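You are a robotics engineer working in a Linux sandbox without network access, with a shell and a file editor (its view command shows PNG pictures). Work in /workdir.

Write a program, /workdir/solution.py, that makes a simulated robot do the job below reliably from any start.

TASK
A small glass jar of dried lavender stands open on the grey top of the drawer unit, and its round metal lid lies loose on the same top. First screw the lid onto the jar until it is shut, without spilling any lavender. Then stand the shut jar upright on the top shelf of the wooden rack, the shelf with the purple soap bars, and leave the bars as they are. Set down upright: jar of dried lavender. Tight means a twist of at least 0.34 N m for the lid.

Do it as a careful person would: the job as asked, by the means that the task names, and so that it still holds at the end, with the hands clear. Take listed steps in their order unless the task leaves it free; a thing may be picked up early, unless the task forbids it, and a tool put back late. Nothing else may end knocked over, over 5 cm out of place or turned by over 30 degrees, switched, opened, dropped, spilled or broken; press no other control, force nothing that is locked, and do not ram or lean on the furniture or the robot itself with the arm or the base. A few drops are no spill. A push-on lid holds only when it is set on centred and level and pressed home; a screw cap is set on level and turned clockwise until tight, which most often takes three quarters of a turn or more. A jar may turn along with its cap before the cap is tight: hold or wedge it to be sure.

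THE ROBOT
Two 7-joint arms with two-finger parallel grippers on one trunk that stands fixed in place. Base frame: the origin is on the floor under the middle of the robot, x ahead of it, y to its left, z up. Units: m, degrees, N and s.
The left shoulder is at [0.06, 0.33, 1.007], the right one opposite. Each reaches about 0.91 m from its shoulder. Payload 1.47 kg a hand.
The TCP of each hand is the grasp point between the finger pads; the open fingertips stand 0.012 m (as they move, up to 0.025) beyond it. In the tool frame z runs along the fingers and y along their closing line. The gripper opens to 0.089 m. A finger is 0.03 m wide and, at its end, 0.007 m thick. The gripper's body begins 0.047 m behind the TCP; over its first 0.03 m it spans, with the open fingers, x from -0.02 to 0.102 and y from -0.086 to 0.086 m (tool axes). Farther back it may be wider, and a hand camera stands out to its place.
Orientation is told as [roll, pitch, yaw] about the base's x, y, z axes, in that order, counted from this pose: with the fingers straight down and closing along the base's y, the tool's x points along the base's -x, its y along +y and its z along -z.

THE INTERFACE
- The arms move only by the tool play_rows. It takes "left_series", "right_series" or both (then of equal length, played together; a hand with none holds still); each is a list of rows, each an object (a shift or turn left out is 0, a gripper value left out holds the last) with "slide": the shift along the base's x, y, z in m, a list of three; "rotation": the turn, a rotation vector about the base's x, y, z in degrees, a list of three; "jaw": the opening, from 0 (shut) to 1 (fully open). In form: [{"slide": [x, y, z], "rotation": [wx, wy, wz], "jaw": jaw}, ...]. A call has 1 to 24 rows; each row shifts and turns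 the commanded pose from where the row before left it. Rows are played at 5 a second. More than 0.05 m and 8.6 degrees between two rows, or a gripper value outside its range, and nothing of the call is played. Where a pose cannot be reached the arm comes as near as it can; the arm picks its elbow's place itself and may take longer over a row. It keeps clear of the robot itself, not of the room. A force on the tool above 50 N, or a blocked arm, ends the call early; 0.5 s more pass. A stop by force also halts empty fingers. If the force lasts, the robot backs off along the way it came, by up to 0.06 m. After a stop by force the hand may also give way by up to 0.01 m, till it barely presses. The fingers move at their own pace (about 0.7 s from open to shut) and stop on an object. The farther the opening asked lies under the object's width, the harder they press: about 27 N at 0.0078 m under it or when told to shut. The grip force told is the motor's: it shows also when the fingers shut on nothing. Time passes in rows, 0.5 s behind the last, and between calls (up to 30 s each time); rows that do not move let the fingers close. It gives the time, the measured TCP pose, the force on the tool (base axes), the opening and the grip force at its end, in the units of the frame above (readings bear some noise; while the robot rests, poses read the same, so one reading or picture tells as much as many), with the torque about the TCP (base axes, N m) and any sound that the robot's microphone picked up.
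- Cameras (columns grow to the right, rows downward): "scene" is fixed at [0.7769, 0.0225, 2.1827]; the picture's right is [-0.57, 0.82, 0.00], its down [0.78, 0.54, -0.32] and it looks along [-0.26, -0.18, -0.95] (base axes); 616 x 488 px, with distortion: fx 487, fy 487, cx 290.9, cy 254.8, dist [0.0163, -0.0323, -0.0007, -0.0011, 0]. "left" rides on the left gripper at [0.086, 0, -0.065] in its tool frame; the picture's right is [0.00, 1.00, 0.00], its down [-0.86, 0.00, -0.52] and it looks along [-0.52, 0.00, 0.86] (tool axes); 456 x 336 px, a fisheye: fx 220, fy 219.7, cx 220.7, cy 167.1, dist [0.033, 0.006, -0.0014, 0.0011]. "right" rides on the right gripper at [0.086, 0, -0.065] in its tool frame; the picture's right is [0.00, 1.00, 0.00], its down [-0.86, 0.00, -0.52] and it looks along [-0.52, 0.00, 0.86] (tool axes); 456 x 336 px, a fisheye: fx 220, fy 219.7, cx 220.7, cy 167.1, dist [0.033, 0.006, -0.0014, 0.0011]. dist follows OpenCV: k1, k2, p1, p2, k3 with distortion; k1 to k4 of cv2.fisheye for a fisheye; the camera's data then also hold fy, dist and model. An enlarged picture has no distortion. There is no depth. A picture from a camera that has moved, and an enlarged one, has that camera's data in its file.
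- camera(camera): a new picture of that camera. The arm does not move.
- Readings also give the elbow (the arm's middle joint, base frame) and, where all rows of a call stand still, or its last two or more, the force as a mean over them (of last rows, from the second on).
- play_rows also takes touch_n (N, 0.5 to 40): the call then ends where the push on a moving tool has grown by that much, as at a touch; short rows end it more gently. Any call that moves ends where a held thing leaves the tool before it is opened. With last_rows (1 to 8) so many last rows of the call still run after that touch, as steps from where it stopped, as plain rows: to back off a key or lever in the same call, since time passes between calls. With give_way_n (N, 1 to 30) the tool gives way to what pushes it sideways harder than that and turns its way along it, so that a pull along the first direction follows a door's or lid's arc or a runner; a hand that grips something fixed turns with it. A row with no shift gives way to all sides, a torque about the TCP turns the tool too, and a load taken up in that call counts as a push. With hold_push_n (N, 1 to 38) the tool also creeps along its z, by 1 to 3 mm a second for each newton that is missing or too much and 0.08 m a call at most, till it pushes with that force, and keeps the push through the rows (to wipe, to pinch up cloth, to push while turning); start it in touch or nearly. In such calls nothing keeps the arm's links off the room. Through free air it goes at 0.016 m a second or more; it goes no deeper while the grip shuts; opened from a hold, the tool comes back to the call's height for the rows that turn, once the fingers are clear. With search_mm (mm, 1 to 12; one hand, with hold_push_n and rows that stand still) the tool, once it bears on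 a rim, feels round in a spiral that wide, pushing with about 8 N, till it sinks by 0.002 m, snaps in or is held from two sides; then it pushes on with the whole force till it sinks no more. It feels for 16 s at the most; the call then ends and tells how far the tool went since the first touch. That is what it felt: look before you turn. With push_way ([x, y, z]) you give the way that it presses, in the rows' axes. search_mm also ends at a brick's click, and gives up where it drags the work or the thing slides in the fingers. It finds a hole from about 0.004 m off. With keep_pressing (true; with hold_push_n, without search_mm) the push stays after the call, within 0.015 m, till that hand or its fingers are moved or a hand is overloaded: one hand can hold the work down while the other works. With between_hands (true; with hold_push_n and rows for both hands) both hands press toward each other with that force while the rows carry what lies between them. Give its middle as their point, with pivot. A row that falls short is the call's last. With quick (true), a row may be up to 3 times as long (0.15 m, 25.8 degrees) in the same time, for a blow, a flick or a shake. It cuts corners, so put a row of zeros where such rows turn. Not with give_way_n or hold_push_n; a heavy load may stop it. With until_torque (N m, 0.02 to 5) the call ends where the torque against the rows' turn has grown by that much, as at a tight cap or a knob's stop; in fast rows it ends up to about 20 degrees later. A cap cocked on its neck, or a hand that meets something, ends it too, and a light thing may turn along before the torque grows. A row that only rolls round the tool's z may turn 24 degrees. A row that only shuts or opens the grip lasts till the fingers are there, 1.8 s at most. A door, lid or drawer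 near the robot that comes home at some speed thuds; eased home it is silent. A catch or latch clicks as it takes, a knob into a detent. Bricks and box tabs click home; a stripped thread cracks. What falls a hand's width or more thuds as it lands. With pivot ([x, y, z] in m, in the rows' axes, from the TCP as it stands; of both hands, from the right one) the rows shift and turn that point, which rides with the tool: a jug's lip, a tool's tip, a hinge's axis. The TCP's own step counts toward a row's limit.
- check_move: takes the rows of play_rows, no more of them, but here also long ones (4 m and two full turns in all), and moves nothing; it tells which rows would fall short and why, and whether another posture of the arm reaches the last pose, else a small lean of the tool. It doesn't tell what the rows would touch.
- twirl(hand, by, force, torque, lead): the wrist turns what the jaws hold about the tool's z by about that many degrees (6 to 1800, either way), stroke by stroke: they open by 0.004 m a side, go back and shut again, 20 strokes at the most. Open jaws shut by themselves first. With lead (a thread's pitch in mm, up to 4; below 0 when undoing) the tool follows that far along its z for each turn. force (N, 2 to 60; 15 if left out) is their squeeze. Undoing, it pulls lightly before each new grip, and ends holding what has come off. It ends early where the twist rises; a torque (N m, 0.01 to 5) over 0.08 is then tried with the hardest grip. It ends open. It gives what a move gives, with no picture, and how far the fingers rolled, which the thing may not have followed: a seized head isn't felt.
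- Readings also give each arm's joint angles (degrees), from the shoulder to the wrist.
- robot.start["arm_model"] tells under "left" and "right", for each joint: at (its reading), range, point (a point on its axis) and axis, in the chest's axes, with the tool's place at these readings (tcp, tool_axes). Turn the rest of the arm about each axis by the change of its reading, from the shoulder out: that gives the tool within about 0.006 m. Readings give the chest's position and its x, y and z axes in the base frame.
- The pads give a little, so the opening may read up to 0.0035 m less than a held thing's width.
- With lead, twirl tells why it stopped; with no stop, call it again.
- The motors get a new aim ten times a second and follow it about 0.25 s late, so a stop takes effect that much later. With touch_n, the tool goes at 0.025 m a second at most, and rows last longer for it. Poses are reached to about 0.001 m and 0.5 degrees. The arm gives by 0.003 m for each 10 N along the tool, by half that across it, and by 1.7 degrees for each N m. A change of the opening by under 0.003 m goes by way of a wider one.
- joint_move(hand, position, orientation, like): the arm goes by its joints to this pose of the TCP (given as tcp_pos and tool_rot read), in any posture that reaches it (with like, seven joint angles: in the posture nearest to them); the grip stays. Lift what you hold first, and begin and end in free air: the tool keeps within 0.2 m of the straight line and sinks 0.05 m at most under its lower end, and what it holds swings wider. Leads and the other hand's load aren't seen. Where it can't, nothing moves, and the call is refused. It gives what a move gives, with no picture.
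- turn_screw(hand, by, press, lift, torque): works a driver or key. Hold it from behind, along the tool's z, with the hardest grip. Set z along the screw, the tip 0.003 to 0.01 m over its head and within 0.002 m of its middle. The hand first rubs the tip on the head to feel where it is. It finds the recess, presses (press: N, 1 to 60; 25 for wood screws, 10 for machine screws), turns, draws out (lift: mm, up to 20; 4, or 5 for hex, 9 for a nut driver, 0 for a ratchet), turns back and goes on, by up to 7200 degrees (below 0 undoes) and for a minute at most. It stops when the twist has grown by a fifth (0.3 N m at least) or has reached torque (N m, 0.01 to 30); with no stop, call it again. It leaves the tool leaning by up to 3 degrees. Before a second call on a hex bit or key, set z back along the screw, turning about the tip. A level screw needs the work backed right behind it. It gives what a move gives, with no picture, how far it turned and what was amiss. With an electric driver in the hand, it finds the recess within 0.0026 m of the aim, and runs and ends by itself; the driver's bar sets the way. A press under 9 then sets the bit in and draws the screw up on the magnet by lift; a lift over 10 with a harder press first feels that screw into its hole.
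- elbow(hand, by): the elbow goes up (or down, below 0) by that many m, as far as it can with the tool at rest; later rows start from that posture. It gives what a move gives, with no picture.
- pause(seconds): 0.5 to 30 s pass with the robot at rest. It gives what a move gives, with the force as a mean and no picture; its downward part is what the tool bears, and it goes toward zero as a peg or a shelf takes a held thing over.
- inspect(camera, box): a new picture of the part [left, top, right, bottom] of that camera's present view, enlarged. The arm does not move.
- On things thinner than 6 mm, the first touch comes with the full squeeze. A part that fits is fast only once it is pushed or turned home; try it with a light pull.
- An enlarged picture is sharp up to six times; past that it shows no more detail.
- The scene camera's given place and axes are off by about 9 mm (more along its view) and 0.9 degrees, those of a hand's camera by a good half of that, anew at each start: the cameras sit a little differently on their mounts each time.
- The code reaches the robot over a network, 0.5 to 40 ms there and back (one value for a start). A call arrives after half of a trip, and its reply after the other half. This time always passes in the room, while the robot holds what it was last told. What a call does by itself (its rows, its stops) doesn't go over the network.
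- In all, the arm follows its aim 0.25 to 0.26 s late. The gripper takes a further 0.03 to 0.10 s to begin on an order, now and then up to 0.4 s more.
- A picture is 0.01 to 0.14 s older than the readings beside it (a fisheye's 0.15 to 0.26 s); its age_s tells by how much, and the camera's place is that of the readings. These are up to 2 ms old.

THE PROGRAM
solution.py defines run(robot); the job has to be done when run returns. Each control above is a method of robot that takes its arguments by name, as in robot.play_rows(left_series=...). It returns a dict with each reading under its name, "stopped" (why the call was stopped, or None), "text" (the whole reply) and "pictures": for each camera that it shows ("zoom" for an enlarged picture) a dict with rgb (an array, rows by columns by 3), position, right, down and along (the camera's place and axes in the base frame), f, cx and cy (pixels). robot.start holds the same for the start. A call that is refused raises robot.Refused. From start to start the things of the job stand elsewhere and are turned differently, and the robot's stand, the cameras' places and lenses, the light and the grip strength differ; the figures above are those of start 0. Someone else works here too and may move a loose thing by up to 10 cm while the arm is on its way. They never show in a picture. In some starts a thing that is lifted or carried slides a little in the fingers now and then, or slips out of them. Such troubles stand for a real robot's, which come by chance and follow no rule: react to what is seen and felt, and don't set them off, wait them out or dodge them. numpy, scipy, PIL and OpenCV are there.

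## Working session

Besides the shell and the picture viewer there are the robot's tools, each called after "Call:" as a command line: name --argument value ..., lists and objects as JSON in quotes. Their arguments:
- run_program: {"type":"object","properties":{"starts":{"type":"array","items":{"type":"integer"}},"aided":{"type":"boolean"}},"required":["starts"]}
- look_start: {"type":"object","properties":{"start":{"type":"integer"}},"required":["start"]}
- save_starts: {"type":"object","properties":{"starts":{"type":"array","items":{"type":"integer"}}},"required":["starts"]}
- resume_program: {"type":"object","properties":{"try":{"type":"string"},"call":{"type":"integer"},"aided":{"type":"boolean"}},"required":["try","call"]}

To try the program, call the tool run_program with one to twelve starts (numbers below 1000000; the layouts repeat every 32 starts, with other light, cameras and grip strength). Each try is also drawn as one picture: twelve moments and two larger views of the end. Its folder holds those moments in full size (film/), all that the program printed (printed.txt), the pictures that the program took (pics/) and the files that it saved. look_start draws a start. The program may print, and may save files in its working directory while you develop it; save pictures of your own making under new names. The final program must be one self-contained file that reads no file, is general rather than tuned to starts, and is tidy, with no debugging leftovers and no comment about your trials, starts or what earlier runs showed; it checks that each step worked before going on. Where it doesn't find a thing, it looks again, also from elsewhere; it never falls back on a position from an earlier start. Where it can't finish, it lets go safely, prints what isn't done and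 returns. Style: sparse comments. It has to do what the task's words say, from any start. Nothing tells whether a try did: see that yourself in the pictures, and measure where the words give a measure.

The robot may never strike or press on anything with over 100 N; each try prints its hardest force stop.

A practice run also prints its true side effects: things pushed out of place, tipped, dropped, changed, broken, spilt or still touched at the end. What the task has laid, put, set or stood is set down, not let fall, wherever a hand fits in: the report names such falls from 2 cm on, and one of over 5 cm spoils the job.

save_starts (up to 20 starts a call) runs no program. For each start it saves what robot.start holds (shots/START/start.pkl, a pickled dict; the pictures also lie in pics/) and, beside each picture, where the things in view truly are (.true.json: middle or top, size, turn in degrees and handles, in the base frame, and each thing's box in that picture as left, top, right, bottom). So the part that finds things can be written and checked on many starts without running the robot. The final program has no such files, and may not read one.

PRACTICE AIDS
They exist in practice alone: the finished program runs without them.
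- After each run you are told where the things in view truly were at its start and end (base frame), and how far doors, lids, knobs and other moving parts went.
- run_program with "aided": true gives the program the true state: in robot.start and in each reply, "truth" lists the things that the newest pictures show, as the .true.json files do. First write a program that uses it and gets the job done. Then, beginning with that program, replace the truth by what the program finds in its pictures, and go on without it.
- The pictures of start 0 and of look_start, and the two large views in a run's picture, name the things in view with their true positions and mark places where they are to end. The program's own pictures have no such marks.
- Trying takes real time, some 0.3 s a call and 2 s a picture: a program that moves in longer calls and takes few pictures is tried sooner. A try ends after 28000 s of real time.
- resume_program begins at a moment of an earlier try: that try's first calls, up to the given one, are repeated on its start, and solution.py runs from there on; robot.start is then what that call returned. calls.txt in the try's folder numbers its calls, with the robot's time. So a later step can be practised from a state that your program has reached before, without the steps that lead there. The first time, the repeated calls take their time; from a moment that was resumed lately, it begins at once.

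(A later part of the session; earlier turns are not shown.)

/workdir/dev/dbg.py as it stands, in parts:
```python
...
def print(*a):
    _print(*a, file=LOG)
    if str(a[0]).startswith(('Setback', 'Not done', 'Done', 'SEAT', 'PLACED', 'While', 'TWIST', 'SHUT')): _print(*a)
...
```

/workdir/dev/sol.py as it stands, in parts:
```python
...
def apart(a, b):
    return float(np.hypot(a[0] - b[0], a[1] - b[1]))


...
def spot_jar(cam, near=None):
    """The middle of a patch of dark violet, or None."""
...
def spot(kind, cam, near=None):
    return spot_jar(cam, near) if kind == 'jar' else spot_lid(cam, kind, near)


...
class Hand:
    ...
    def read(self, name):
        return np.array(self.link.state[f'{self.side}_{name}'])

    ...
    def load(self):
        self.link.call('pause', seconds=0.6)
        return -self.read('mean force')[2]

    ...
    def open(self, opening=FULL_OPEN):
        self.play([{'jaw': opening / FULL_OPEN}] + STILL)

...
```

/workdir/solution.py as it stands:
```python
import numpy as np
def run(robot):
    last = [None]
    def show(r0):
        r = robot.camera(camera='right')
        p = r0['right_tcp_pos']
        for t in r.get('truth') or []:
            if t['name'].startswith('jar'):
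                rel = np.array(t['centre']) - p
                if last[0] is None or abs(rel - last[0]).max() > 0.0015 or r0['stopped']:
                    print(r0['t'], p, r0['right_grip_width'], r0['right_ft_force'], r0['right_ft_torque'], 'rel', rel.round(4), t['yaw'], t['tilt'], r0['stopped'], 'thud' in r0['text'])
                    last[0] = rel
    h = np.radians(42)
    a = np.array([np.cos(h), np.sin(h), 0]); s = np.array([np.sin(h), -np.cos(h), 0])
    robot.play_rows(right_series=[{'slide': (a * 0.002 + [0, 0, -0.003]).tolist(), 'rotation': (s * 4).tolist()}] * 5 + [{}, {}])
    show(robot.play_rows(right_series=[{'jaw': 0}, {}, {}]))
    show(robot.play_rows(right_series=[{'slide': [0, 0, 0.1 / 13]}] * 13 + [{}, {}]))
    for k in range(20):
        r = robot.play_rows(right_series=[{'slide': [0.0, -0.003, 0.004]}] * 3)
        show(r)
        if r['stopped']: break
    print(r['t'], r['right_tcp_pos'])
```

```bash
cd /workdir/dev; sed -n 330,700p sol.py
```

```text
    def call(self, control, **arguments):
        try:
            reply = getattr(self.robot, control)(**arguments)
        except self.robot.Refused as refusal:
            raise Setback(f'{control} was refused: {refusal}') from refusal
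        self.state = {**self.state, **reply}
        trace(control, arguments, reply)  #DBG
        return reply

    def picture(self, camera):
        return self.call('camera', camera=camera)['pictures'][camera]


class Hand:
    def __init__(self, link, side):
        self.link, self.side = link, side
        self.arm = Arm(link.state, side)
        self.shoulder = self.arm.points[0]
        self.lens = self.axes.T @ (link.state['pictures'][side]['position'] - self.position)

    def read(self, name):
        return np.array(self.link.state[f'{self.side}_{name}'])

    @property
    def position(self):
        return self.read('tcp_pos')

    @property
    def axes(self):
        return Rotation.from_euler('xyz', self.read('tool_rot'), degrees=True).as_matrix() @ TOOL_ZERO

    def heading(self, place):
        return bearing(np.subtract(place[:2], self.shoulder[:2]))

    def reaches(self, position, axes):
        return self.arm.solve(position + 0.012 * level(self.heading(position)), axes) is not None

    def full(self):
        return self.read('grip_force') > 5 and self.read('grip_width') > 0.008

    def holds(self, kind):
        return self.full() and abs(self.read('grip_width') - 2 * RADIUS[kind] + 0.001) < 0.003

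    def check(self, kind):
        if not self.holds(kind):
            raise Setback(f'the {self.side} hand has no good hold of the {kind}')

    def load(self):
        self.link.call('pause', seconds=0.6)
        return -self.read('mean force')[2]

    def play(self, rows, **options):
        """Plays the rows; tells whether a touch or twist that was asked for ended them."""
        for first in range(0, len(rows), 24):
            series = {f'{self.side}_series': rows[first:first + 24]}
            stopped = self.link.call('play_rows', **series, **options)['stopped']
            if stopped and ('as was asked' in stopped or 'amount asked' in stopped):
                return True
            if stopped:
                raise Setback(f'the {self.side} hand was stopped: {stopped}')
        return False

    def move(self, position, axes=None, step=0.03, opening=None, **options):
        slide, turn = position - self.position, np.zeros(3)
        if axes is not None:
            turn = Rotation.from_matrix(axes @ self.axes.T).as_rotvec(degrees=True)
        count = int(max(np.linalg.norm(slide) / step, np.linalg.norm(turn) / 8)) + 1
        row = {'slide': (slide / count).tolist(), 'rotation': (turn / count).tolist()}
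        if opening is not None:
            row['jaw'] = opening / FULL_OPEN
        return self.play([row] * count + STILL, **options)

    def settle(self, position):
        for _ in range(2):
            if np.linalg.norm(position - self.position) > 0.0009:
                self.move(position)
        if np.linalg.norm(position - self.position) > 0.003:
            raise Setback(f'the {self.side} hand did not get to its place')

    def approach(self, position, axes):
        if self.move(position, axes, step=0.005, touch_n=4):
            raise Setback(f'the {self.side} hand met something on its way in')
        self.settle(position)

    def lower(self, lowest, force=2):
        if not self.move(point(self.position, lowest), step=0.003, touch_n=force):
            raise Setback(f'the {self.side} hand felt nothing to set its load on')

    def rise(self, z):
        if self.position[2] < z - 0.004:
            self.move(point(self.position, z), step=0.015)

    def open(self, opening=FULL_OPEN):
        self.play([{'jaw': opening / FULL_OPEN}] + STILL)

    def release(self, clear_z):
        """Opens only a little and rises straight, so that the fingers drag nothing along."""
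        self.open(min(self.read('grip_width') + 0.012, FULL_OPEN))
        self.rise(clear_z)

    def grip(self, kind):
        self.play([{'jaw': 0}] + STILL)
        self.check(kind)

    def jump(self, position, axes):
        angles = self.arm.solve(position, axes)
        if angles is None:
            raise Setback(f'a pose is out of reach for the {self.side} arm')
        orientation = Rotation.from_matrix(axes @ TOOL_ZERO).as_euler('xyz', degrees=True)
        stopped = self.link.call('joint_move', hand=self.side, position=position.tolist(),
                                 orientation=orientation.tolist(), like=angles.tolist())['stopped']
        if stopped:
            raise Setback(f'the {self.side} arm was stopped: {stopped}')

    def swing(self, position, dip, carrying=None):
        """Goes round the shoulder in short joint moves, which keep the elbow up and off the room."""
        present = np.degrees(np.arcsin(np.clip(-self.axes[2, 2], -1, 1)))
        start, end = (np.array([self.heading(place), apart(place, self.shoulder), place[2], slope])
                      for place, slope in ((self.position, present), (position, dip)))
        turn, out, up, tilt = abs(end - start)
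        count = int(max(turn / 12, np.hypot(out, up) / 0.08, tilt / 15)) + 1
        for heading, radius, z, slope in np.linspace(start, end, count + 1)[1:]:
            self.jump(point(self.shoulder + radius * level(heading), z), frame(heading, slope))
            if carrying:
                self.check(carrying)


# The job

class Job:
    def __init__(self, robot):
        self.link = Link(robot)
        self.left, self.right = Hand(self.link, 'left'), Hand(self.link, 'right')
        self.lens_error = dict.fromkeys(TOP_Z, np.zeros(3))
        self.scene_error = np.zeros(3)
        self.places = {}
        self.table = self.shelf_place = None
        self.left_ready = self.right_ready = self.calibrated = False
        self.capped = self.tight = self.released = False
        self.turned = 0

    # Resting places

    def park_left(self):
        left = self.left
        home = point(left.shoulder + 0.3 * level(0), TABLE_Z + 0.31)
        if not self.left_ready:
            left.jump(home, frame(-90))
            left.jump(home, frame(0))
            self.left_ready = True
        elif np.linalg.norm(left.position - home) > 0.01:
            left.rise(TRAVEL_Z + 0.03)
            left.move(home, frame(0))

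    def right_home(self, radius, z):
        return point(self.right.shoulder + radius * level(43), z)

    def ready_right(self):
        if not self.right_ready:
            self.right.move(self.right_home(0.37, TABLE_Z + 0.3))
            self.right.jump(self.right_home(0.37, TABLE_Z + 0.25), frame(43))
            self.right_ready = True

    def park_right(self):
        right, home = self.right, self.right_home(0.32, TABLE_Z + 0.27)
        if not self.right_ready or apart(right.position, home) < 0.06:
            return
        right.move(right.position - 0.08 * right.axes[:, 2] + 0.02 * UP, step=0.01)
        if right.position[2] > SHELF_Z:
            right.swing(self.right_home(0.45, right.position[2]), CARRY_DIP)
        elif right.position[2] < TABLE_Z + 0.17:
            right.swing(point(right.position - 0.04 * right.axes[:, 2], TABLE_Z + 0.19), CARRY_DIP)
        right.swing(home, 90)

    # Looking

    def scene(self):
        self.park_left()
        return shifted(self.link.picture('scene'), self.scene_error)

    def overviews(self, scene):
        yield scene
        yield self.scene()
        for place in ((0.48, 0.2), (0.5, 0.03), (0.66, 0.12)):
            self.left.rise(TRAVEL_Z + 0.06)
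            self.left.move(point(place, TABLE_Z + 0.27), frame(self.left.heading(place), 60))
            yield self.link.picture('left')

    def view_pose(self, kind, target, roll, wide):
        """A pose that has the target ahead of the left camera, as steeply as the arm allows."""
        ahead = self.left.lens + self.lens_error[kind] + ([-0.08, 0, 0.22] if wide else [-0.01, 0, VIEW_RANGE[kind]])
        for dip in range(70 if wide else 90, 40, -10):
            axes = frame(self.left.heading(target), dip, 0 if wide else roll)
            if self.left.reaches(target - axes @ ahead, axes):
                return target - axes @ ahead, axes
        raise Setback(f'the {kind} is too far off to be looked at')

    def sight(self, kind, guess, roll=0, wide=False):
        """Looks down on the thing; gives its middle and, from its size, how much nearer it is than thought."""
        top = TOP_Z[kind]
        for _ in range(5):
            self.left.rise(TRAVEL_Z)
            self.left.move(*self.view_pose(kind, point(guess, top), roll, wide))
            correction = self.left.axes @ self.lens_error[kind]
            cam = shifted(self.link.picture('left'), correction)
            found = spot(kind, cam, guess)
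            if found is None:
                KEPT.append((kind, cam, cam, guess, top, guess, 0, 0))  #DBG
                if wide:
                    break
                wide = True
                continue
            centred = not wide and apart(found, guess) < 0.009
            guess, wide = found, False
            if centred:
                pixel, half = project(cam, point(found, top))[0], cam['f'] * 0.042 / VIEW_RANGE[kind]
                box = np.clip([pixel - half, pixel + half], 0, cam['rgb'].shape[1::-1]).astype(int)
                zoom = self.link.call('inspect', camera='left', box=box.ravel().tolist())['pictures']['zoom']
                middle, radius, strength = fit_circle(kind, shifted(zoom, correction), found)
                keep(kind, cam, shifted(zoom, correction), found, top, middle, radius, strength, self.link.state)  #DBG
                if strength > 0.35:
                    return middle, VIEW_RANGE[kind] * (1 - OUTLINE_R[kind] / radius)
        raise Setback(f'the {kind} was not found by the hand camera')

    def locate(self, kind, scene):
        for cam in self.overviews(scene):
            guess = spot(kind, cam)
            if guess is not None:
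                with suppress(Setback):
                    return self.sight(kind, guess, wide=True)[0]
        raise Setback(f'the {kind} was not found')

    def calibrate(self, kind, guess, rolls):
        """Finds the thing, and how the left camera sits on its mount, from three rolled views."""
        rows, seen, nearer = [], [], []
        for roll in rolls:
            guess, excess = self.sight(kind, guess, roll=roll)
            nearer.append(excess)
            axes = self.left.axes
            effect = axes[:2, :2] - np.outer(axes[:2, 2], axes[2, :2]) / axes[2, 2]
            rows.append(np.hstack([np.eye(2), -effect]))
            seen.append(guess)
        rows, seen = np.vstack(rows), np.hstack(seen)
        solution = np.linalg.lstsq(rows, seen, rcond=None)[0]
        dbg('calibrate', solution * 1000, (rows @ solution - seen) * 1000)  #DBG
        if abs(rows @ solution - seen).max() > 0.001:
            raise Setback(f'the {kind} did not stay put while it was measured')
        self.lens_error[kind] = self.lens_error[kind] + point(solution[2:], np.median(nearer))
        return solution[:2]

    def find_things(self):
        scene = self.scene()
        if self.capped:
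            try:
                return {'jar': self.locate('cap', scene)}
            except Setback:
                if self.tight:
                    raise
        lid = self.locate('lid', scene)
        if not self.calibrated:
            lid = self.calibrate('lid', lid, (-45, 45, 0))
            error = self.lens_error['lid']
            self.lens_error.update(cap=error, jar=error * (0.85, 0.85, 1))
            self.calibrated = True
        jar = self.locate('jar', scene)
        self.capped, self.turned = False, 0
        return {'lid': lid, 'jar': jar}

    def survey(self):
        """Measures jar and lid, then lines the scene camera up with them and maps top and shelf."""
        self.places = self.find_things()
        cam = self.scene()
        seen = {'jar': spot('cap', cam)} if self.capped else {kind: spot(kind, cam) for kind in ('lid', 'jar')}
        errors = [self.places[kind] - place for kind, place in seen.items() if place is not None]
        dbg('scene errors', errors)  #DBG
        if errors and apart(errors[0], errors[-1]) > 0.02:
            raise Setback('something was moved while it was measured')
        if errors and (self.table is None or len(errors) == 2):
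            self.scene_error = self.scene_error + point(errors[0], 0)
            cam = shifted(cam, point(errors[0], 0))
        self.table = Table(cam, self.places)
        dbg('edge', self.table.edge)  #DBG
        self.look_at_shelf(cam)
        if self.shelf_place is None:
            self.look_at_shelf_closely()

    def look_at_shelf(self, scene):
        nearer = (SHELF_Z - TABLE_Z) / (scene['position'][2] - TABLE_Z)
        place = spot_on_shelf(shifted(scene, -0.6 * nearer * self.scene_error))
        dbg('shelf place', place)  #DBG
        if place is not None:
            self.shelf_place = place

    def look_at_shelf_closely(self):
        self.ready_right()
        lookout = point((self.table.edge + 0.06, self.right.shoulder[1] + 0.07), SHELF_Z + 0.17)
        self.right.swing(self.right_home(0.42, lookout[2]), CARRY_DIP)
        self.right.swing(lookout, CARRY_DIP)
        self.shelf_place = spot_on_shelf(self.link.picture('right'))
        dbg('shelf place close', self.shelf_place)  #DBG
        self.park_right()
        if self.shelf_place is None:
            raise Setback('no free place was seen on the top shelf')

    # Fetching

    def grasp_axes(self, kind, dips):
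        """The reachable grasp with the most room round fingers, knuckles and camera."""
        place = self.places[kind]
        outline = np.array([[0, 0.045, 0], [0, -0.045, 0], [0, 0.075, -0.05], [0, -0.075, -0.05],
                            [0.06, 0, -0.06], [0.1, 0.02, -0.06], [0.1, -0.02, -0.06]])
        options = []
        for dip in dips:
            limit = 90 if dip == 90 else 45
            for turn in range(-limit, limit + 1, 15):
                axes = frame(self.left.heading(place) + turn, dip)
                room = np.minimum(self.table.room(point(place, 0) + outline @ axes.T, kind), 0.03)
                merit = room @ [3, 3, 1, 1, 0.5, 0.5, 0.5] - 1e-4 * abs(turn) - 8e-4 * (90 - dip)
                options.append((merit, axes))
        for _, axes in sorted(options, key=lambda option: -option[0]):
            if self.left.reaches(point(place, TRAVEL_Z), axes):
                return axes
        return None

    def take(self, kind, axes):
        """Grips the thing from above and returns where its middle lies from the TCP."""
        place, left = self.places[kind], self.left
        if kind == 'lid':
            grasp = point(place, TABLE_Z + 0.003 + 0.015 * axes[2, 0]) - FINGERTIP * axes[:, 2]
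        else:
            grasp = point(place, TABLE_Z + 0.07)
        left.rise(TRAVEL_Z)
        left.move(point(grasp, TRAVEL_Z), axes, opening=OPENING[kind])
        left.settle(point(grasp, TRAVEL_Z))
        left.approach(grasp, axes)
        left.grip(kind)
        offset = point(place - left.position[:2], 0)
        return offset - axes[:, 1] * (offset @ axes[:, 1])

    def work_place(self):
        """Near the front edge, where the right wrist can hang below the top while it holds the jar."""
        jar, edge = self.places['jar'], self.table.edge
        options = [np.array([edge + 0.053, y]) for y in np.arange(0.08, 0.25, 0.01)]
        if 0.043 < jar[0] - edge < 0.063 and 0.07 < jar[1] < 0.25:
            options.append(jar)

        def merit(place):
            lane = track([place, place - 0.06 * level(self.right.heading(place))[:2]])
            room = min(self.table.room(lane, 'jar').min(), 0.08)
            return room - 0.02 * apart(place, jar) + 0.005 * (place is jar)
        return max(options, key=merit)

    def lid_place(self):
        """A bare place that the left hand reaches with its fingers straight down."""
        plan = self.table.plan
        room = self.table.room(np.stack([plan.x, plan.y], -1), 'lid')
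        score = np.minimum(room, 0.09) - 0.05 * plan.away(self.places['lid'])
        score[(plan.away(self.left.shoulder) > 0.635) | (plan.x < self.table.edge + 0.04)] = -1
        return plan.best(score)

    def route(self, kind, goal):
        """A corner to go by on the way to the goal, and whether that way is clear."""
        start, shoulder = self.places[kind], self.left.shoulder
        steps = np.arange(-0.12, 0.13, 0.02)
        corners = [(start + goal) / 2 + (x, y) for x in steps for y in steps]
        corners = [corner for corner in corners if corner[0] >= min(start[0], goal[0])
                   and apart(corner, shoulder) <= max(apart(start, shoulder), apart(goal, shoulder))]

        def room(corner):
            return np.minimum(self.table.room(track([start, corner, goal]), kind), RADIUS[kind] + 0.015)
        corner = max([goal, *corners], key=lambda c: room(c).min() + room(c).mean()
```

```bash
cd /workdir/dev; sed -n 700,1000p sol.py; cat dbg.py; cat mk.sh
```

```text
        corner = max([goal, *corners], key=lambda c: room(c).min() + room(c).mean()
                     - 0.02 * (apart(start, c) + apart(c, goal)))
        along = room(corner)
        return corner, along.min() > min(along[0], along[-1], RADIUS[kind]) - 0.002

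    def shift(self, kind, goal):
        """Moves the thing to the goal, low enough that nothing would spill if it slipped."""
        left, axes = self.left, self.grasp_axes(kind, (90, 80, 70, 60))
        if axes is None:
            raise Setback(f'the {kind} is out of reach')
        corner, clear = self.route(kind, goal)
        dbg('shift', kind, self.places[kind], corner, goal, clear, axes[:, 2], axes[:, 0])  #DBG
        offset = self.take(kind, axes)
        rest = left.position[2]
        height = rest + (0.008 if clear else 0.035)
        left.move(point(left.position, height), step=0.005)
        for place in (corner, goal):
            left.check(kind)
            if left.move(point(place, height) - offset, axes, step=0.012, touch_n=2.5):
                raise Setback(f'the {kind} touched something while it was carried')
        left.check(kind)
        left.lower(rest - 0.008)
        left.release(TRAVEL_Z)
        self.places[kind] = goal

    def arrange(self):
        """Gets the jar to where the right hand can hold it, and the lid within upright reach."""
        goal = self.work_place()
        if goal is not self.places['jar']:
            self.shift('jar', goal)
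        if self.capped:
            self.places['jar'], _ = self.sight('cap', goal)
        else:
            self.places['jar'] = self.calibrate('jar', goal, (0, SIDE_ROLL / 2, SIDE_ROLL))
        if apart(self.places['jar'], goal) > 0.01:
            raise Setback('the jar is not at the work place')
        if not self.capped and self.grasp_axes('lid', (90,)) is None:
            self.shift('lid', self.lid_place())

    # Shutting

    def set_lid(self):
        left, expected = self.left, self.places['jar']
        self.places['lid'], _ = self.sight('lid', self.places['lid'])
        axes = self.grasp_axes('lid', (90,))
        if axes is None:
            raise Setback('the lid is out of upright reach')
        offset = axes.T @ self.take('lid', axes)
        rim_z = left.position[2] + JAR_H
        left.rise(TRAVEL_Z)
        left.check('lid')
        hook('lid in hand')  #DBG
        self.places['jar'], _ = self.sight('jar', expected, roll=SIDE_ROLL)
        if apart(self.places['jar'], expected) > 0.01:
            raise Setback('the jar has been moved')
        axes = frame(self.right.heading(expected))
        over = point(self.places['jar'], rim_z) - axes @ offset
        for z in (TRAVEL_Z, rim_z + 0.012, rim_z + 0.007):
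            left.move(point(over, z), axes)
        truth(self.link, 'left')  #DBG
        self.seat(rim_z)
        self.capped = True
        self.places['jar'] = (left.position + axes @ offset)[:2]
        del self.places['lid']
        hook('seated')  #DBG
        truth(self.link, 'left')  #DBG

    def seat(self, rim_z):
        """Feels the lid over the neck; it is on when the jar's weight hangs from it."""
        left = self.left
        for attempt in range(6):
            left.check('lid')
            left.lower(rim_z - 0.02)
            dbg('SEAT', attempt, round((left.position[2] - rim_z) * 1000, 1))  #DBG
            if left.position[2] > rim_z - 0.005:
                left.play(STILL * 2, hold_push_n=2.5)
            if left.position[2] > rim_z - 0.005:
                about_x, about_y, _ = self.torques()[0]
                toward = level(bearing([-about_y, about_x]))
                dbg('toward', toward, about_x, about_y)  #DBG
                left.play([{'slide': (0.0003 * toward).tolist()}] * 10 + STILL, hold_push_n=2.5)
                left.move(left.position + 0.002 * UP)
                left.lower(rim_z - 0.02)
                dbg('SEAT slid', round((left.position[2] - rim_z) * 1000, 1))  #DBG
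            left.move(left.position + 0.006 * UP, step=0.002)
            if left.load() > JAR_WEIGHT / 2:
                left.lower(rim_z - 0.02)
                return
        raise Setback('the lid did not sit down on the neck')

    def torques(self):
        readings = []
        for _ in range(4):
            self.link.call('pause', seconds=0.5)
            readings.append([self.left.read('ft_torque'), self.right.read('ft_torque')])
        return np.mean(readings, axis=0)

    def hold_jar(self):
        right, jar = self.right, self.places['jar']
        heading = right.heading(jar)
        axes = frame(heading, 8)
        grasp, along = point(jar, TABLE_Z + 0.045) - 0.005 * level(heading), axes[:, 2]
        self.ready_right()
        right.swing(grasp - 0.13 * along + 0.13 * UP, 30)
        right.swing(grasp - 0.09 * along + 0.02 * UP, 8)
        right.move(grasp - 0.06 * along, axes, opening=FULL_OPEN)
        right.settle(grasp - 0.06 * along)
        right.approach(grasp, axes)
        right.grip('jar')
        truth(self.link, 'left')  #DBG

    def regrip_lid(self):
        left, jar = self.left, self.places['jar']
        grasp, axes = point(jar, TABLE_Z + SHUT_H + 0.006), frame(self.right.heading(jar) + 50)
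        left.open(0.072)
        if apart(left.position, jar) > 0.005:
            left.move(point(jar, TRAVEL_Z), axes)
            left.approach(grasp, axes)
        else:
            left.move(grasp, axes)
            left.settle(grasp)
        left.grip('lid')

    def run_down(self):
        """Turns the lid stroke by stroke, clear of the right hand, until it begins to bind."""
        left, end = self.left, self.right.heading(self.places['jar']) - 50
        for stroke in range(9):
            if stroke or not left.holds('lid'):
                self.regrip_lid()
            begin = bearing(left.axes[:, 0])
            rows = [{'rotation': [0, 0, -5]}] * round((begin - end) / 5)
            snug = left.play(rows, until_torque=0.18, hold_push_n=3)
            self.turned += begin - bearing(left.axes[:, 0])
            dbg('turned', self.turned, snug)  #DBG
            self.right.check('jar')
            hook('stroke')  #DBG
            if snug and self.turned > 120:
                return
        raise Setback('the lid does not run down its thread')

    def tighten(self):
        """Turns on in small steps until both wrists feel enough twist."""
        for _ in range(3):
            self.regrip_lid()
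            most = 0
            for _ in range(14):
                self.left.play([{'rotation': [0, 0, -1.5]}] * 2)
                turning, holding = self.torques()
                most = max(most, (turning[2] - holding[2]) / 2)
                dbg('twist', turning, holding)  #DBG
                if most > TWIST_AIM:
                    break
            if most > TWIST_ENOUGH:
                dbg('TWIST', round(most, 2), round(self.turned))  #DBG
                return
        raise Setback('the lid did not get tight')

    def screw(self):
        self.run_down()
        self.tighten()
        self.left.release(TRAVEL_Z)
        self.places['jar'], excess = self.sight('cap', self.places['jar'])
        dbg('SHUT', round(1000 * excess, 1))  #DBG
        if excess > 0.006:
            raise Setback('the lid stands too high on the jar')
        self.tight = True

    # Shelving

    def shelve(self):
        right, jar = self.right, self.places['jar']
        self.look_at_shelf(self.scene())
        place, short = self.shelf_place, 0.003
        grasp = point(jar, TABLE_Z + CARRY_H) - short * level(right.heading(jar))
        over = point(place, SHELF_Z + CARRY_H + 0.05) - short * level(right.heading(place))
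        dip = CARRY_DIP
        while dip > 26 and not right.reaches(over, frame(right.heading(place), dip)):
            dip -= 3
        right.open()
        right.move(grasp, frame(right.heading(jar), dip), step=0.005)
        right.settle(grasp)
        right.grip('jar')
        right.move(grasp + 0.1 * UP, step=0.008)
        right.check('jar')
        truth(self.link, 'right')  #DBG
        hook('lifted')  #DBG
        right.swing(point((jar[0], place[1] + 0.26), over[2]), dip, carrying='jar')
        right.swing(over, dip)
        truth(self.link, 'right')  #DBG
        hook('over shelf')  #DBG
        if not right.full():
            raise Setback('the jar slipped from the right hand')
        right.lower(SHELF_Z + CARRY_H - 0.015, force=4)
        dbg('PLACED', round(right.position[2] - SHELF_Z - CARRY_H, 4), dip)  #DBG
        self.released = True
        right.release(over[2])
        right.move(right.position - 0.07 * right.axes[:, 2], step=0.01)

    def jar_on_shelf(self):
        return any(shows_jar_on_shelf(self.link.picture(camera), self.shelf_place) for camera in ('scene', 'right'))

    # Setbacks

    def free_left(self):
        left = self.left
        if left.holds('lid') and not self.capped:
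            left.rise(TRAVEL_Z)
            self.capped = left.load() > JAR_WEIGHT / 2
            if not self.capped:
                left.move(point(self.lid_place(), TRAVEL_Z), step=0.02)
        if left.full() and not self.right.full():
            with suppress(Setback):
                left.lower(TABLE_Z + 0.018)
        left.release(TRAVEL_Z)
        left.open()
        self.park_left()

    def free_right(self):
        right = self.right
        if right.full() and right.position[2] > TABLE_Z + CARRY_H + 0.004:
            jar = self.places['jar']
            if right.position[2] > SHELF_Z:
                right.swing(point((jar[0], self.shelf_place[1] + 0.26), SHELF_Z + CARRY_H + 0.05), CARRY_DIP - 6)
            if apart(right.position, jar) > 0.01:
                right.swing(point(jar, TABLE_Z + CARRY_H + 0.1), CARRY_DIP)
            with suppress(Setback):
                right.lower(TABLE_Z + 0.05, force=3)
        if self.right_ready:
            right.open()
            self.park_right()

    def let_go(self):
        for free in (self.free_left, self.free_right):
            try:
                free()
            except Setback as setback:
                print(f'While letting go: {setback}.')

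    def attempt(self):
        self.survey()
        self.arrange()
        if not self.capped:
            self.set_lid()
        self.hold_jar()
        if not self.tight:
            self.screw()
        self.shelve()


def run(robot):
    job = Job(robot)
    done = False
    for _ in range(ATTEMPTS):
        try:
            job.attempt()
        except Setback as setback:
            print(f'Setback: {setback}.')
            job.let_go()
        done = job.tight and job.jar_on_shelf()
        if done or job.released:
            break
    pickle.dump(KEPT, open('looks.pkl', 'wb')); pickle.dump(SPOTS, open('spots.pkl', 'wb'))  #DBG
    if done:
        print('Done: the lid is tight and the jar stands on the top shelf.')
    elif job.tight:
        print('Not done: the lid is tight, but the jar is not seen standing on the top shelf.')
    else:
        print('Not done: the lid is not screwed tight, and the jar is not on the top shelf.')


import pickle
np.set_printoptions(precision=4, suppress=True, linewidth=170)
KEPT = []
N = [0]
LOG = open('log.txt', 'w', buffering=1)
_print = print
def print(*a):
    _print(*a, file=LOG)
    if str(a[0]).startswith(('Setback', 'Not done', 'Done', 'SEAT', 'PLACED', 'While', 'TWIST', 'SHUT')): _print(*a)
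def dbg(*a): print(*a)
def things(state):
    for t in state.get('truth') or []:
        if t['name'].startswith(('jar', 'lid')): print('      T', t['name'][:3], t['centre'], 'yaw', t['yaw'], 'tilt', t['tilt'], t['foot_top_z'])
def truth(link, cam):
    if 'truth' in link.robot.start: things(link.call('camera', camera=cam))
def keep(kind, cam, zoom, found, top, middle, radius, strength, state):
    print('   fit', kind, found, middle, round(radius, 4), round(strength, 2)); things(state)
    KEPT.append((kind, cam, zoom, found, top, middle, radius, strength))
def trace(control, a, r):
    N[0] += 1
    if control == 'camera': TRUTH[0] = {t['name'][:3]: t['centre'] for t in r.get('truth') or [] if t['name'].startswith(('jar', 'lid'))}
    if control in ('camera', 'inspect', 'pause'): return
    h = a.get('hand') or ('left' if 'left_series' in a else 'right')
    print(N[0], control[0], h[0], r['t'], r[h+'_tcp_pos'], r[h+'_tool_rot'], np.round(r[h+'_joint angles']).astype(int), 'w', r[h+'_grip_width'], r[h+'_grip_force'], r.get(h+'_mean force', r[h+'_ft_force']), r[h+'_ft_torque'])
    for l in r['text'].split('\n'):
        if l.strip() and not l.startswith(('t:', 'left_', 'right_', 'chest', 'left joints', 'right joints', 'hardest', 'stops so')): print('   >', l[:200])
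SPOTS, TRUTH = [], [None]
FAULTS = []
def hook(name):
    if name in FAULTS:
        FAULTS.remove(name); raise Setback('INJECTED ' + name)
#!/bin/bash
cd /workdir/dev
if [ "$1" = final ]; then grep -v '#DBG' sol.py > ../solution.py; else cat sol.py dbg.py > ../solution.py; fi
python -m pyflakes ../solution.py 2>/dev/null; python -m py_compile ../solution.py
```

```bash
cd /workdir/dev; ./mk.sh final; ls ../runs | tail -30; cat sm.py; cat > ls_spots.py <<'E'
import pickle,sys,glob,numpy as np
for f in sorted(glob.glob('/workdir/runs/*/spots.pkl')):
    S=pickle.load(open(f,'rb'))
    print(f,len(S), sum(s[0]=='cap' for s in S))
E
python ls_spots.py
```

```text
020_start9
021_start194
021_start196
021_start198
021_start199
021_start200
021_start203
021_start204
021_start205
022_start205
023_start193
023_start195
023_start202
023_start206
023_start207
023_start208
023_start209
023_start210
023_start211
023_start212
023_start213
023_start214
024_start197
024_start211
024_start215
024_start216
025_start197
026_start216
027_start216
028_start197
import sys,re,glob
for d in sorted(sum((glob.glob(f'/workdir/runs/{a}*') for a in sys.argv[1:]),[])):
    print('==',d.split('/')[-1]); last={}; call=''
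    for l in open(d+'/log.txt'):
        if l[0].isdigit(): call=' '.join(l.split()[:4])
        m=re.match(r'\s+T (\w+) \[(.*?)\] yaw \S+ tilt (\d+)',l)
        if m:
            p=[float(v) for v in m[2].split(',')]
            if (m[1] in last and p[2]<0.96 and last[m[1]][2]<0.96 and max(abs(a-b) for a,b in zip(p,last[m[1]]))>0.004) or int(m[3])>1: print('  ',call,m[1],last.get(m[1]),'->',p,'tilt',m[3])
            last[m[1]]=p
        elif l.startswith(('Setback','While','shift','Not done')) or (l.startswith('   >') and 'asked' not in l): print('  ',call,l.strip()[:170])
/workdir/runs/024_start197/spots.pkl 50 37
/workdir/runs/024_start211/spots.pkl 44 26
/workdir/runs/024_start215/spots.pkl 126 109
/workdir/runs/024_start216/spots.pkl 60 38
```

```bash
cd /workdir/dev; cat > ev_cap.py <<'E'
import pickle,sys,glob,numpy as np
src=open('sol.py').read()
src='\n'.join(l for l in src.split('\n') if '#DBG' not in l)
exec(src)
np.set_printoptions(precision=3,suppress=True)
for f in sorted(glob.glob('/workdir/runs/024*/spots.pkl')):
    S=pickle.load(open(f,'rb'))
    print(f)
    for i,(kind,cam,near,tr) in enumerate(S):
        if kind!='cap': continue
        got=spot('cap',cam,near); j=spot_jar(cam,near)
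        t=tr.get('lid') if tr else None
        print(i,'S' if cam['position'][2]>2 else 'H', 'near',None if near is None else np.array(near), 'got',got,'jar',j,'true',t, 'err', None if got is None or t is None else round(apart(got,t),3))
E
python ev_cap.py
```

```text
/workdir/runs/024_start197/spots.pkl
13 S near None got [0.65 0.23] jar [0.671 0.214] true [0.649, 0.23, 0.992] err 0.001
14 H near [0.65 0.23] got [0.652 0.232] jar None true [0.649, 0.23, 0.992] err 0.004
15 H near [0.652 0.232] got [0.65 0.23] jar None true [0.649, 0.23, 0.992] err 0.001
16 S near None got [0.65 0.23] jar [0.671 0.213] true [0.649, 0.23, 0.992] err 0.001
17 H near [0.649 0.23 ] got [0.651 0.232] jar None true [0.649, 0.23, 0.992] err 0.003
18 S near None got [0.65  0.228] jar [0.671 0.214] true [0.65, 0.23, 0.991] err 0.002
19 H near [0.65  0.228] got [0.652 0.232] jar None true [0.65, 0.23, 0.991] err 0.003
20 H near [0.652 0.232] got [0.65  0.232] jar None true [0.65, 0.23, 0.991] err 0.002
21 S near None got [0.65  0.228] jar [0.671 0.213] true [0.65, 0.23, 0.991] err 0.002
22 H near [0.65 0.23] got [0.65  0.232] jar None true [0.65, 0.23, 0.991] err 0.002
23 H near [0.65 0.23] got [0.65  0.228] jar None true [0.651, 0.23, 0.989] err 0.003
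24 S near None got [0.648 0.242] jar [0.669 0.231] true [0.648, 0.246, 0.989] err 0.004
25 H near [0.648 0.242] got [0.65  0.248] jar None true [0.648, 0.246, 0.989] err 0.003
26 H near [0.65  0.248] got [0.65  0.248] jar None true [0.648, 0.246, 0.989] err 0.003
27 S near None got [0.648 0.242] jar [0.669 0.23 ] true [0.648, 0.246, 0.989] err 0.004
28 H near [0.651 0.22 ] got [0.653 0.218] jar None true [0.652, 0.219, 0.989] err 0.001
29 S near None got [0.654 0.216] jar [0.673 0.202] true [0.653, 0.219, 0.989] err 0.003
30 H near [0.654 0.216] got [0.654 0.22 ] jar None true [0.653, 0.219, 0.989] err 0.001
31 H near [0.654 0.22 ] got [0.654 0.22 ] jar None true [0.653, 0.219, 0.989] err 0.001
32 S near None got [0.654 0.218] jar [0.673 0.202] true [0.653, 0.219, 0.989] err 0.001
33 H near [0.653 0.219] got [0.653 0.219] jar None true [0.653, 0.219, 0.989] err 0.0
34 S near None got [0.93  0.332] jar [0.695 0.139] true [0.674, 0.154, 0.989] err 0.312
35 H near [0.93  0.332] got [0.89  0.314] jar None true [0.674, 0.154, 0.989] err 0.269
36 H near [0.89  0.314] got [0.886 0.31 ] jar None true [0.674, 0.154, 0.989] err 0.263
37 S near None got [0.93  0.332] jar [0.694 0.138] true [0.674, 0.154, 0.989] err 0.312
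38 S near None got [0.93  0.332] jar [0.695 0.139] true [0.674, 0.154, 0.989] err 0.312
39 H near [0.93  0.332] got [0.894 0.316] jar None true [0.674, 0.154, 0.989] err 0.273
40 H near [0.894 0.316] got [0.888 0.31 ] jar None true [0.674, 0.154, 0.989] err 0.265
41 S near None got [0.93  0.332] jar [0.694 0.139] true [0.674, 0.154, 0.989] err 0.312
42 S near None got [0.93  0.332] jar [0.695 0.139] true [0.674, 0.154, 0.989] err 0.312
43 H near [0.93  0.332] got [0.89  0.314] jar None true [0.674, 0.154, 0.989] err 0.269
44 H near [0.89  0.314] got [0.882 0.31 ] jar None true [0.674, 0.154, 0.989] err 0.26
45 S near None got [0.93  0.332] jar [0.695 0.138] true [0.674, 0.154, 0.989] err 0.312
46 S near None got [0.93  0.332] jar [0.694 0.139] true [0.674, 0.154, 0.989] err 0.312
47 H near [0.93  0.332] got [0.89  0.314] jar None true [0.674, 0.154, 0.989] err 0.269
48 H near [0.89  0.314] got [0.886 0.31 ] jar None true [0.674, 0.154, 0.989] err 0.263
49 S near None got [0.93  0.332] jar [0.694 0.139] true [0.674, 0.154, 0.989] err 0.312
/workdir/runs/024_start211/spots.pkl
18 S near None got [0.482 0.072] jar None true [0.489, 0.073, 0.992] err 0.007
19 H near [0.482 0.072] got [0.488 0.072] jar None true [0.489, 0.073, 0.992] err 0.001
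20 H near [0.488 0.072] got [0.488 0.072] jar None true [0.489, 0.073, 0.992] err 0.001
21 S near None got [0.482 0.072] jar None true [0.489, 0.073, 0.992] err 0.007
22 H near [0.489 0.073] got [0.489 0.075] jar None true [0.489, 0.073, 0.992] err 0.002
23 S near None got [0.482 0.072] jar None true [0.489, 0.073, 0.991] err 0.007
24 H near [0.482 0.072] got [0.488 0.072] jar None true [0.489, 0.073, 0.991] err 0.001
25 H near [0.488 0.072] got [0.488 0.074] jar None true [0.489, 0.073, 0.991] err 0.001
26 S near None got [0.482 0.072] jar None true [0.489, 0.073, 0.991] err 0.007
27 H near [0.489 0.073] got [0.489 0.075] jar None true [0.489, 0.073, 0.991] err 0.002
28 H near [0.489 0.073] got [0.489 0.071] jar None true [0.489, 0.073, 0.989] err 0.002
29 S near None got [0.486 0.07 ] jar None true [0.491, 0.072, 0.989] err 0.005
30 H near [0.486 0.07 ] got [0.492 0.072] jar None true [0.491, 0.072, 0.989] err 0.001
31 H near [0.492 0.072] got [0.492 0.072] jar None true [0.491, 0.072, 0.989] err 0.001
32 S near None got [0.488 0.07 ] jar None true [0.491, 0.072, 0.989] err 0.004
33 H near [0.491 0.071] got [0.491 0.073] jar None true [0.491, 0.072, 0.989] err 0.002
34 S near None got [0.488 0.072] jar None true [0.491, 0.072, 0.989] err 0.003
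35 H near [0.488 0.072] got [0.49  0.072] jar None true [0.491, 0.072, 0.989] err 0.001
36 H near [0.49  0.072] got [0.492 0.074] jar None true [0.491, 0.072, 0.989] err 0.002
37 S near None got [0.488 0.072] jar None true [0.491, 0.072, 0.989] err 0.003
38 H near [0.491 0.072] got [0.493 0.074] jar None true [0.491, 0.072, 0.989] err 0.003
39 S near None got [0.492 0.074] jar None true [0.496, 0.075, 0.989] err 0.004
40 H near [0.492 0.074] got [0.494 0.076] jar None true [0.496, 0.075, 0.989] err 0.002
41 H near [0.494 0.076] got [0.498 0.076] jar None true [0.496, 0.075, 0.989] err 0.002
42 S near None got [0.492 0.074] jar None true [0.496, 0.075, 0.989] err 0.004
43 H near [0.496 0.075] got [0.498 0.077] jar None true [0.496, 0.075, 0.989] err 0.003
/workdir/runs/024_start215/spots.pkl
17 S near None got [0.458 0.166] jar None true [0.455, 0.17, 0.992] err 0.005
18 H near [0.458 0.166] got [0.456 0.17 ] jar None true [0.455, 0.17, 0.992] err 0.001
19 H near [0.456 0.17 ] got [0.454 0.172] jar None true [0.455, 0.17, 0.992] err 0.002
20 S near None got [0.458 0.166] jar None true [0.455, 0.17, 0.992] err 0.005
21 H near [0.455 0.171] got [0.455 0.171] jar None true [0.455, 0.17, 0.992] err 0.001
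22 S near None got [0.456 0.166] jar None true [0.455, 0.17, 0.991] err 0.004
23 H near [0.456 0.166] got [0.454 0.17 ] jar None true [0.455, 0.17, 0.991] err 0.001
24 H near [0.454 0.17 ] got [0.454 0.172] jar None true [0.455, 0.17, 0.991] err 0.002
25 S near None got [0.456 0.166] jar None true [0.455, 0.17, 0.991] err 0.004
26 H near [0.455 0.171] got [0.455 0.173] jar None true [0.455, 0.17, 0.991] err 0.003
27 H near [0.455 0.171] got [0.451 0.171] jar None true [0.455, 0.17, 0.989] err 0.004
28 S near None got [0.72  0.344] jar None true [0.46, 0.177, 0.989] err 0.309
29 H near [0.72  0.344] got [0.708 0.336] jar None true [0.46, 0.177, 0.989] err 0.295
30 H near [0.708 0.336] got [0.654 0.468] jar None true [0.46, 0.177, 0.989] err 0.35
31 H near [0.654 0.468] got [0.534 0.572] jar None true [0.46, 0.177, 0.989] err 0.402
32 H near [0.534 0.572] got [0.448 0.69 ] jar None true None err None
33 H near [0.448 0.69 ] got [0.492 0.65 ] jar None true [0.46, 0.177, 0.989] err 0.474
34 S near None got [0.72  0.344] jar None true [0.46, 0.177, 0.989] err 0.309
35 H near [0.72  0.344] got [0.71  0.336] jar None true [0.46, 0.177, 0.989] err 0.296
36 H near [0.71  0.336] got [0.578 0.466] jar None true [0.46, 0.177, 0.989] err 0.312
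37 H near [0.578 0.466] got [0.586 0.562] jar None true [0.46, 0.177, 0.989] err 0.405
38 H near [0.586 0.562] got [0.494 0.686] jar None true None err None
39 H near [0.494 0.686] got [0.528 0.652] jar None true [0.46, 0.177, 0.989] err 0.48
40 H near None got [0.558 0.438] jar None true [0.46, 0.177, 0.989] err 0.279
41 H near [0.558 0.438] got [0.646 0.496] jar None true [0.46, 0.177, 0.989] err 0.369
42 H near [0.646 0.496] got [0.692 0.426] jar None true [0.46, 0.177, 0.989] err 0.34
43 H near [0.692 0.426] got [0.654 0.506] jar None true [0.46, 0.177, 0.989] err 0.382
44 H near [0.654 0.506] got [0.692 0.384] jar None true [0.46, 0.177, 0.989] err 0.311
45 H near [0.692 0.384] got [0.654 0.486] jar None true [0.46, 0.177, 0.989] err 0.365
46 H near None got [0.462 0.174] jar None true [0.46, 0.177, 0.989] err 0.004
47 H near [0.462 0.174] got [0.46  0.178] jar None true [0.46, 0.177, 0.989] err 0.001
48 H near [0.46  0.178] got [0.46  0.178] jar None true [0.46, 0.177, 0.989] err 0.001
49 S near None got [0.72  0.344] jar None true [0.46, 0.177, 0.989] err 0.309
50 H near [0.46  0.177] got [0.462 0.177] jar None true [0.46, 0.177, 0.989] err 0.002
51 S near None got [0.72  0.344] jar None true [0.46, 0.178, 0.989] err 0.308
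52 H near [0.72  0.344] got [0.708 0.336] jar None true [0.46, 0.178, 0.989] err 0.294
53 H near [0.708 0.336] got [0.652 0.468] jar None true [0.46, 0.178, 0.989] err 0.348
54 H near [0.652 0.468] got [0.53  0.572] jar None true [0.46, 0.178, 0.989] err 0.4
55 H near [0.53  0.572] got [0.446 0.686] jar None true None err None
56 H near [0.446 0.686] got [0.486 0.648] jar None true [0.46, 0.178, 0.989] err 0.471
57 S near None got [0.72  0.344] jar None true [0.46, 0.178, 0.989] err 0.308
58 H near [0.72  0.344] got [0.708 0.336] jar None true [0.46, 0.178, 0.989] err 0.294
59 H near [0.708 0.336] got [0.58  0.466] jar None true [0.46, 0.178, 0.989] err 0.312
60 H near [0.58  0.466] got [0.588 0.56 ] jar None true [0.46, 0.178, 0.989] err 0.403
61 H near [0.588 0.56 ] got [0.49  0.684] jar None true None err None
62 H near [0.49  0.684] got [0.528 0.648] jar None true [0.46, 0.178, 0.989] err 0.475
63 H near None got [0.638 0.438] jar None true [0.46, 0.178, 0.989] err 0.315
64 H near [0.638 0.438] got [0.686 0.36 ] jar None true [0.46, 0.178, 0.989] err 0.29
65 H near [0.686 0.36 ] got [0.55  0.474] jar None true [0.46, 0.178, 0.989] err 0.309
66 H near [0.55  0.474] got None jar None true [0.46, 0.178, 0.989] err None
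67 H near [0.55  0.474] got [0.662 0.37 ] jar None true [0.46, 0.178, 0.989] err 0.279
68 H near [0.662 0.37 ] got [0.536 0.476] jar None true [0.46, 0.178, 0.989] err 0.308
69 H near None got [0.462 0.174] jar None true [0.46, 0.178, 0.989] err 0.004
70 H near [0.462 0.174] got [0.46  0.178] jar None true [0.46, 0.178, 0.989] err 0.0
71 H near [0.46  0.178] got [0.46  0.178] jar None true [0.46, 0.178, 0.989] err 0.0
72 S near None got [0.72  0.344] jar None true [0.46, 0.178, 0.989] err 0.308
73 H near [0.46  0.178] got [0.462 0.18 ] jar None true [0.46, 0.178, 0.989] err 0.002
74 S near None got [0.72  0.344] jar None true [0.456, 0.179, 0.989] err 0.311
75 H near [0.72  0.344] got [0.708 0.336] jar None true [0.456, 0.179, 0.989] err 0.297
76 H near [0.708 0.336] got [0.654 0.472] jar None true [0.456, 0.179, 0.989] err 0.354
77 H near [0.654 0.472] got [0.692 0.418] jar None true [0.456, 0.179, 0.989] err 0.336
78 H near [0.692 0.418] got [0.654 0.502] jar None true [0.456, 0.179, 0.989] err 0.379
79 H near [0.654 0.502] got [0.698 0.428] jar None true [0.456, 0.179, 0.989] err 0.347
80 S near None got [0.72  0.344] jar None true [0.456, 0.179, 0.989] err 0.311
81 H near [0.72  0.344] got [0.712 0.336] jar None true [0.456, 0.179, 0.989] err 0.3
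82 H near [0.712 0.336] got [0.654 0.468] jar None true [0.456, 0.179, 0.989] err 0.35
83 H near [0.654 0.468] got [0.532 0.57 ] jar None true [0.456, 0.179, 0.989] err 0.398
84 H near [0.532 0.57 ] got [0.444 0.69 ] jar None true None err None
85 H near [0.444 0.69 ] got [0.482 0.648] jar None true [0.456, 0.179, 0.989] err 0.47
86 H near None got [0.532 0.438] jar None true [0.456, 0.179, 0.989] err 0.27
87 H near [0.532 0.438] got [0.656 0.36 ] jar None true [0.456, 0.179, 0.989] err 0.27
88 H near [0.656 0.36 ] got [0.528 0.474] jar [0.501 0.212] true [0.456, 0.179, 0.989] err 0.304
89 H near [0.528 0.474] got [0.418 0.456] jar None true [0.456, 0.179, 0.989] err 0.28
90 H near [0.418 0.456] got [0.268 0.404] jar None true [0.456, 0.179, 0.989] err 0.293
91 H near [0.268 0.404] got [0.184 0.374] jar None true [0.456, 0.179, 0.989] err 0.335
92 H near None got [0.54 0.39] jar None true [0.456, 0.179, 0.989] err 0.227
93 H near [0.54 0.39] got [0.658 0.348] jar None true [0.456, 0.179, 0.989] err 0.263
94 H near [0.658 0.348] got [0.528 0.464] jar [0.502 0.203] true [0.456, 0.179, 0.989] err 0.294
95 H near [0.528 0.464] got [0.42  0.454] jar None true [0.456, 0.179, 0.989] err 0.277
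96 H near [0.42  0.454] got [0.27  0.402] jar None true [0.456, 0.179, 0.989] err 0.29
97 H near [0.27  0.402] got [0.184 0.374] jar None true [0.456, 0.179, 0.989] err 0.335
98 H near None got [ 0.382 -0.116] jar None true [0.456, 0.179, 0.989] err 0.304
99 S near None got [0.72  0.344] jar None true [0.456, 0.179, 0.989] err 0.311
100 H near [0.72  0.344] got [0.708 0.334] jar None true [0.456, 0.179, 0.989] err 0.296
101 H near [0.708 0.334] got [0.656 0.472] jar None true [0.456, 0.179, 0.989] err 0.355
102 H near [0.656 0.472] got [0.696 0.378] jar None true [0.456, 0.179, 0.989] err 0.312
103 H near [0.696 0.378] got [0.656 0.49 ] jar None true [0.456, 0.179, 0.989] err 0.37
104 H near [0.656 0.49 ] got [0.532 0.58 ] jar None true [0.456, 0.179, 0.989] err 0.408
105 S near None got [0.72  0.344] jar None true [0.456, 0.179, 0.989] err 0.311
106 H near [0.72  0.344] got [0.708 0.334] jar None true [0.456, 0.179, 0.989] err 0.296
107 H near [0.708 0.334] got [0.71  0.332] jar None true [0.456, 0.179, 0.989] err 0.297
108 S near None got [0.72  0.344] jar None true [0.456, 0.179, 0.989] err 0.311
109 S near None got [0.72  0.344] jar None true [0.456, 0.179, 0.989] err 0.311
110 H near [0.72  0.344] got [0.708 0.334] jar None true [0.456, 0.179, 0.989] err 0.296
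111 H near [0.708 0.334] got [0.654 0.466] jar None true [0.456, 0.179, 0.989] err 0.349
112 H near [0.654 0.466] got [0.534 0.57 ] jar None true [0.456, 0.179, 0.989] err 0.399
113 H near [0.534 0.57 ] got [0.444 0.684] jar None true None err None
114 H near [0.444 0.684] got [0.484 0.648] jar None true [0.456, 0.179, 0.989] err 0.47
115 S near None got [0.724 0.342] jar None true [0.456, 0.179, 0.989] err 0.314
116 H near [0.724 0.342] got [0.606 0.356] jar None true [0.456, 0.179, 0.989] err 0.232
117 H near [0.606 0.356] got [0.49  0.466] jar [0.483 0.21 ] true [0.456, 0.179, 0.989] err 0.289
118 H near [0.49  0.466] got [0.55 0.39] jar None true [0.456, 0.179, 0.989] err 0.231
119 H near [0.55 0.39] got [0.568 0.484] jar None true [0.456, 0.179, 0.989] err 0.325
120 H near [0.568 0.484] got [0.58  0.514] jar None true [0.456, 0.179, 0.989] err 0.357
121 H near None got [0.464 0.186] jar None true [0.456, 0.179, 0.989] err 0.011
122 H near [0.464 0.186] got [0.458 0.182] jar None true [0.456, 0.179, 0.989] err 0.004
123 H near [0.458 0.182] got [0.456 0.178] jar None true [0.456, 0.179, 0.989] err 0.001
124 S near None got [0.72  0.344] jar None true [0.456, 0.179, 0.989] err 0.311
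125 H near [0.456 0.179] got [0.458 0.179] jar None true [0.456, 0.179, 0.989] err 0.002
/workdir/runs/024_start216/spots.pkl
22 S near None got [0.442 0.14 ] jar [0.459 0.124] true [0.446, 0.139, 0.992] err 0.004
23 H near [0.442 0.14 ] got [0.444 0.14 ] jar None true [0.446, 0.139, 0.992] err 0.002
24 H near [0.444 0.14 ] got [0.446 0.14 ] jar None true [0.446, 0.139, 0.992] err 0.001
25 S near None got [0.442 0.14 ] jar [0.459 0.124] true [0.446, 0.139, 0.992] err 0.004
26 H near [0.446 0.138] got [0.446 0.138] jar None true [0.446, 0.139, 0.992] err 0.001
27 S near None got [0.442 0.14 ] jar [0.46  0.125] true [0.446, 0.138, 0.991] err 0.004
28 H near [0.442 0.14 ] got [0.446 0.138] jar None true [0.446, 0.138, 0.991] err 0.0
29 H near [0.446 0.138] got [0.448 0.138] jar None true [0.446, 0.138, 0.991] err 0.002
30 S near None got [0.442 0.142] jar [0.46  0.125] true [0.446, 0.138, 0.991] err 0.006
31 H near [0.447 0.138] got [0.447 0.14 ] jar None true [0.446, 0.138, 0.991] err 0.002
32 H near [0.447 0.138] got [0.447 0.134] jar None true [0.446, 0.138, 0.989] err 0.004
33 S near None got [0.756 0.31 ] jar None true [0.519, 0.069, 0.989] err 0.338
34 H near [0.756 0.31 ] got [0.742 0.278] jar None true [0.519, 0.069, 0.989] err 0.306
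35 H near [0.742 0.278] got [0.734 0.27 ] jar None true [0.519, 0.069, 0.989] err 0.294
36 H near [0.734 0.27 ] got [0.732 0.268] jar None true [0.519, 0.069, 0.989] err 0.291
37 S near None got [0.756 0.31 ] jar None true [0.519, 0.069, 0.989] err 0.338
38 S near None got [0.756 0.31 ] jar None true [0.519, 0.069, 0.989] err 0.338
39 H near [0.756 0.31 ] got [0.75  0.324] jar None true [0.519, 0.069, 0.989] err 0.344
40 H near [0.75  0.324] got [0.716 0.46 ] jar None true [0.519, 0.069, 0.989] err 0.438
41 H near [0.716 0.46 ] got [0.7   0.506] jar None true [0.519, 0.069, 0.989] err 0.473
42 H near [0.7   0.506] got [0.706 0.524] jar None true [0.519, 0.069, 0.989] err 0.492
43 H near [0.706 0.524] got [0.726 0.388] jar None true [0.519, 0.069, 0.989] err 0.38
44 S near None got [0.752 0.31 ] jar None true [0.519, 0.069, 0.989] err 0.335
45 H near [0.752 0.31 ] got [0.75  0.324] jar None true [0.519, 0.069, 0.989] err 0.344
46 H near [0.75  0.324] got [0.722 0.454] jar None true [0.519, 0.069, 0.989] err 0.435
47 H near [0.722 0.454] got [0.73  0.326] jar None true [0.519, 0.069, 0.989] err 0.333
48 H near [0.73  0.326] got [0.732 0.282] jar None true [0.519, 0.069, 0.989] err 0.301
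49 H near [0.732 0.282] got [0.73  0.272] jar None true [0.519, 0.069, 0.989] err 0.293
50 H near None got [0.516 0.06 ] jar None true [0.519, 0.069, 0.989] err 0.009
51 H near [0.516 0.06 ] got [0.518 0.068] jar None true [0.519, 0.069, 0.989] err 0.001
52 H near [0.518 0.068] got [0.52  0.068] jar None true [0.519, 0.069, 0.989] err 0.001
53 S near None got [0.756 0.31 ] jar None true [0.519, 0.069, 0.989] err 0.338
54 H near [0.445 0.1  ] got [0.447 0.1  ] jar None true [0.444, 0.101, 0.989] err 0.003
55 S near None got [0.44  0.104] jar [0.456 0.085] true [0.445, 0.102, 0.989] err 0.005
56 H near [0.44  0.104] got [0.444 0.1  ] jar None true [0.445, 0.102, 0.989] err 0.002
57 H near [0.444 0.1  ] got [0.446 0.102] jar None true [0.445, 0.102, 0.989] err 0.001
58 S near None got [0.442 0.102] jar [0.457 0.085] true [0.445, 0.102, 0.989] err 0.003
59 H near [0.446 0.101] got [0.448 0.101] jar None true [0.445, 0.102, 0.989] err 0.003
```

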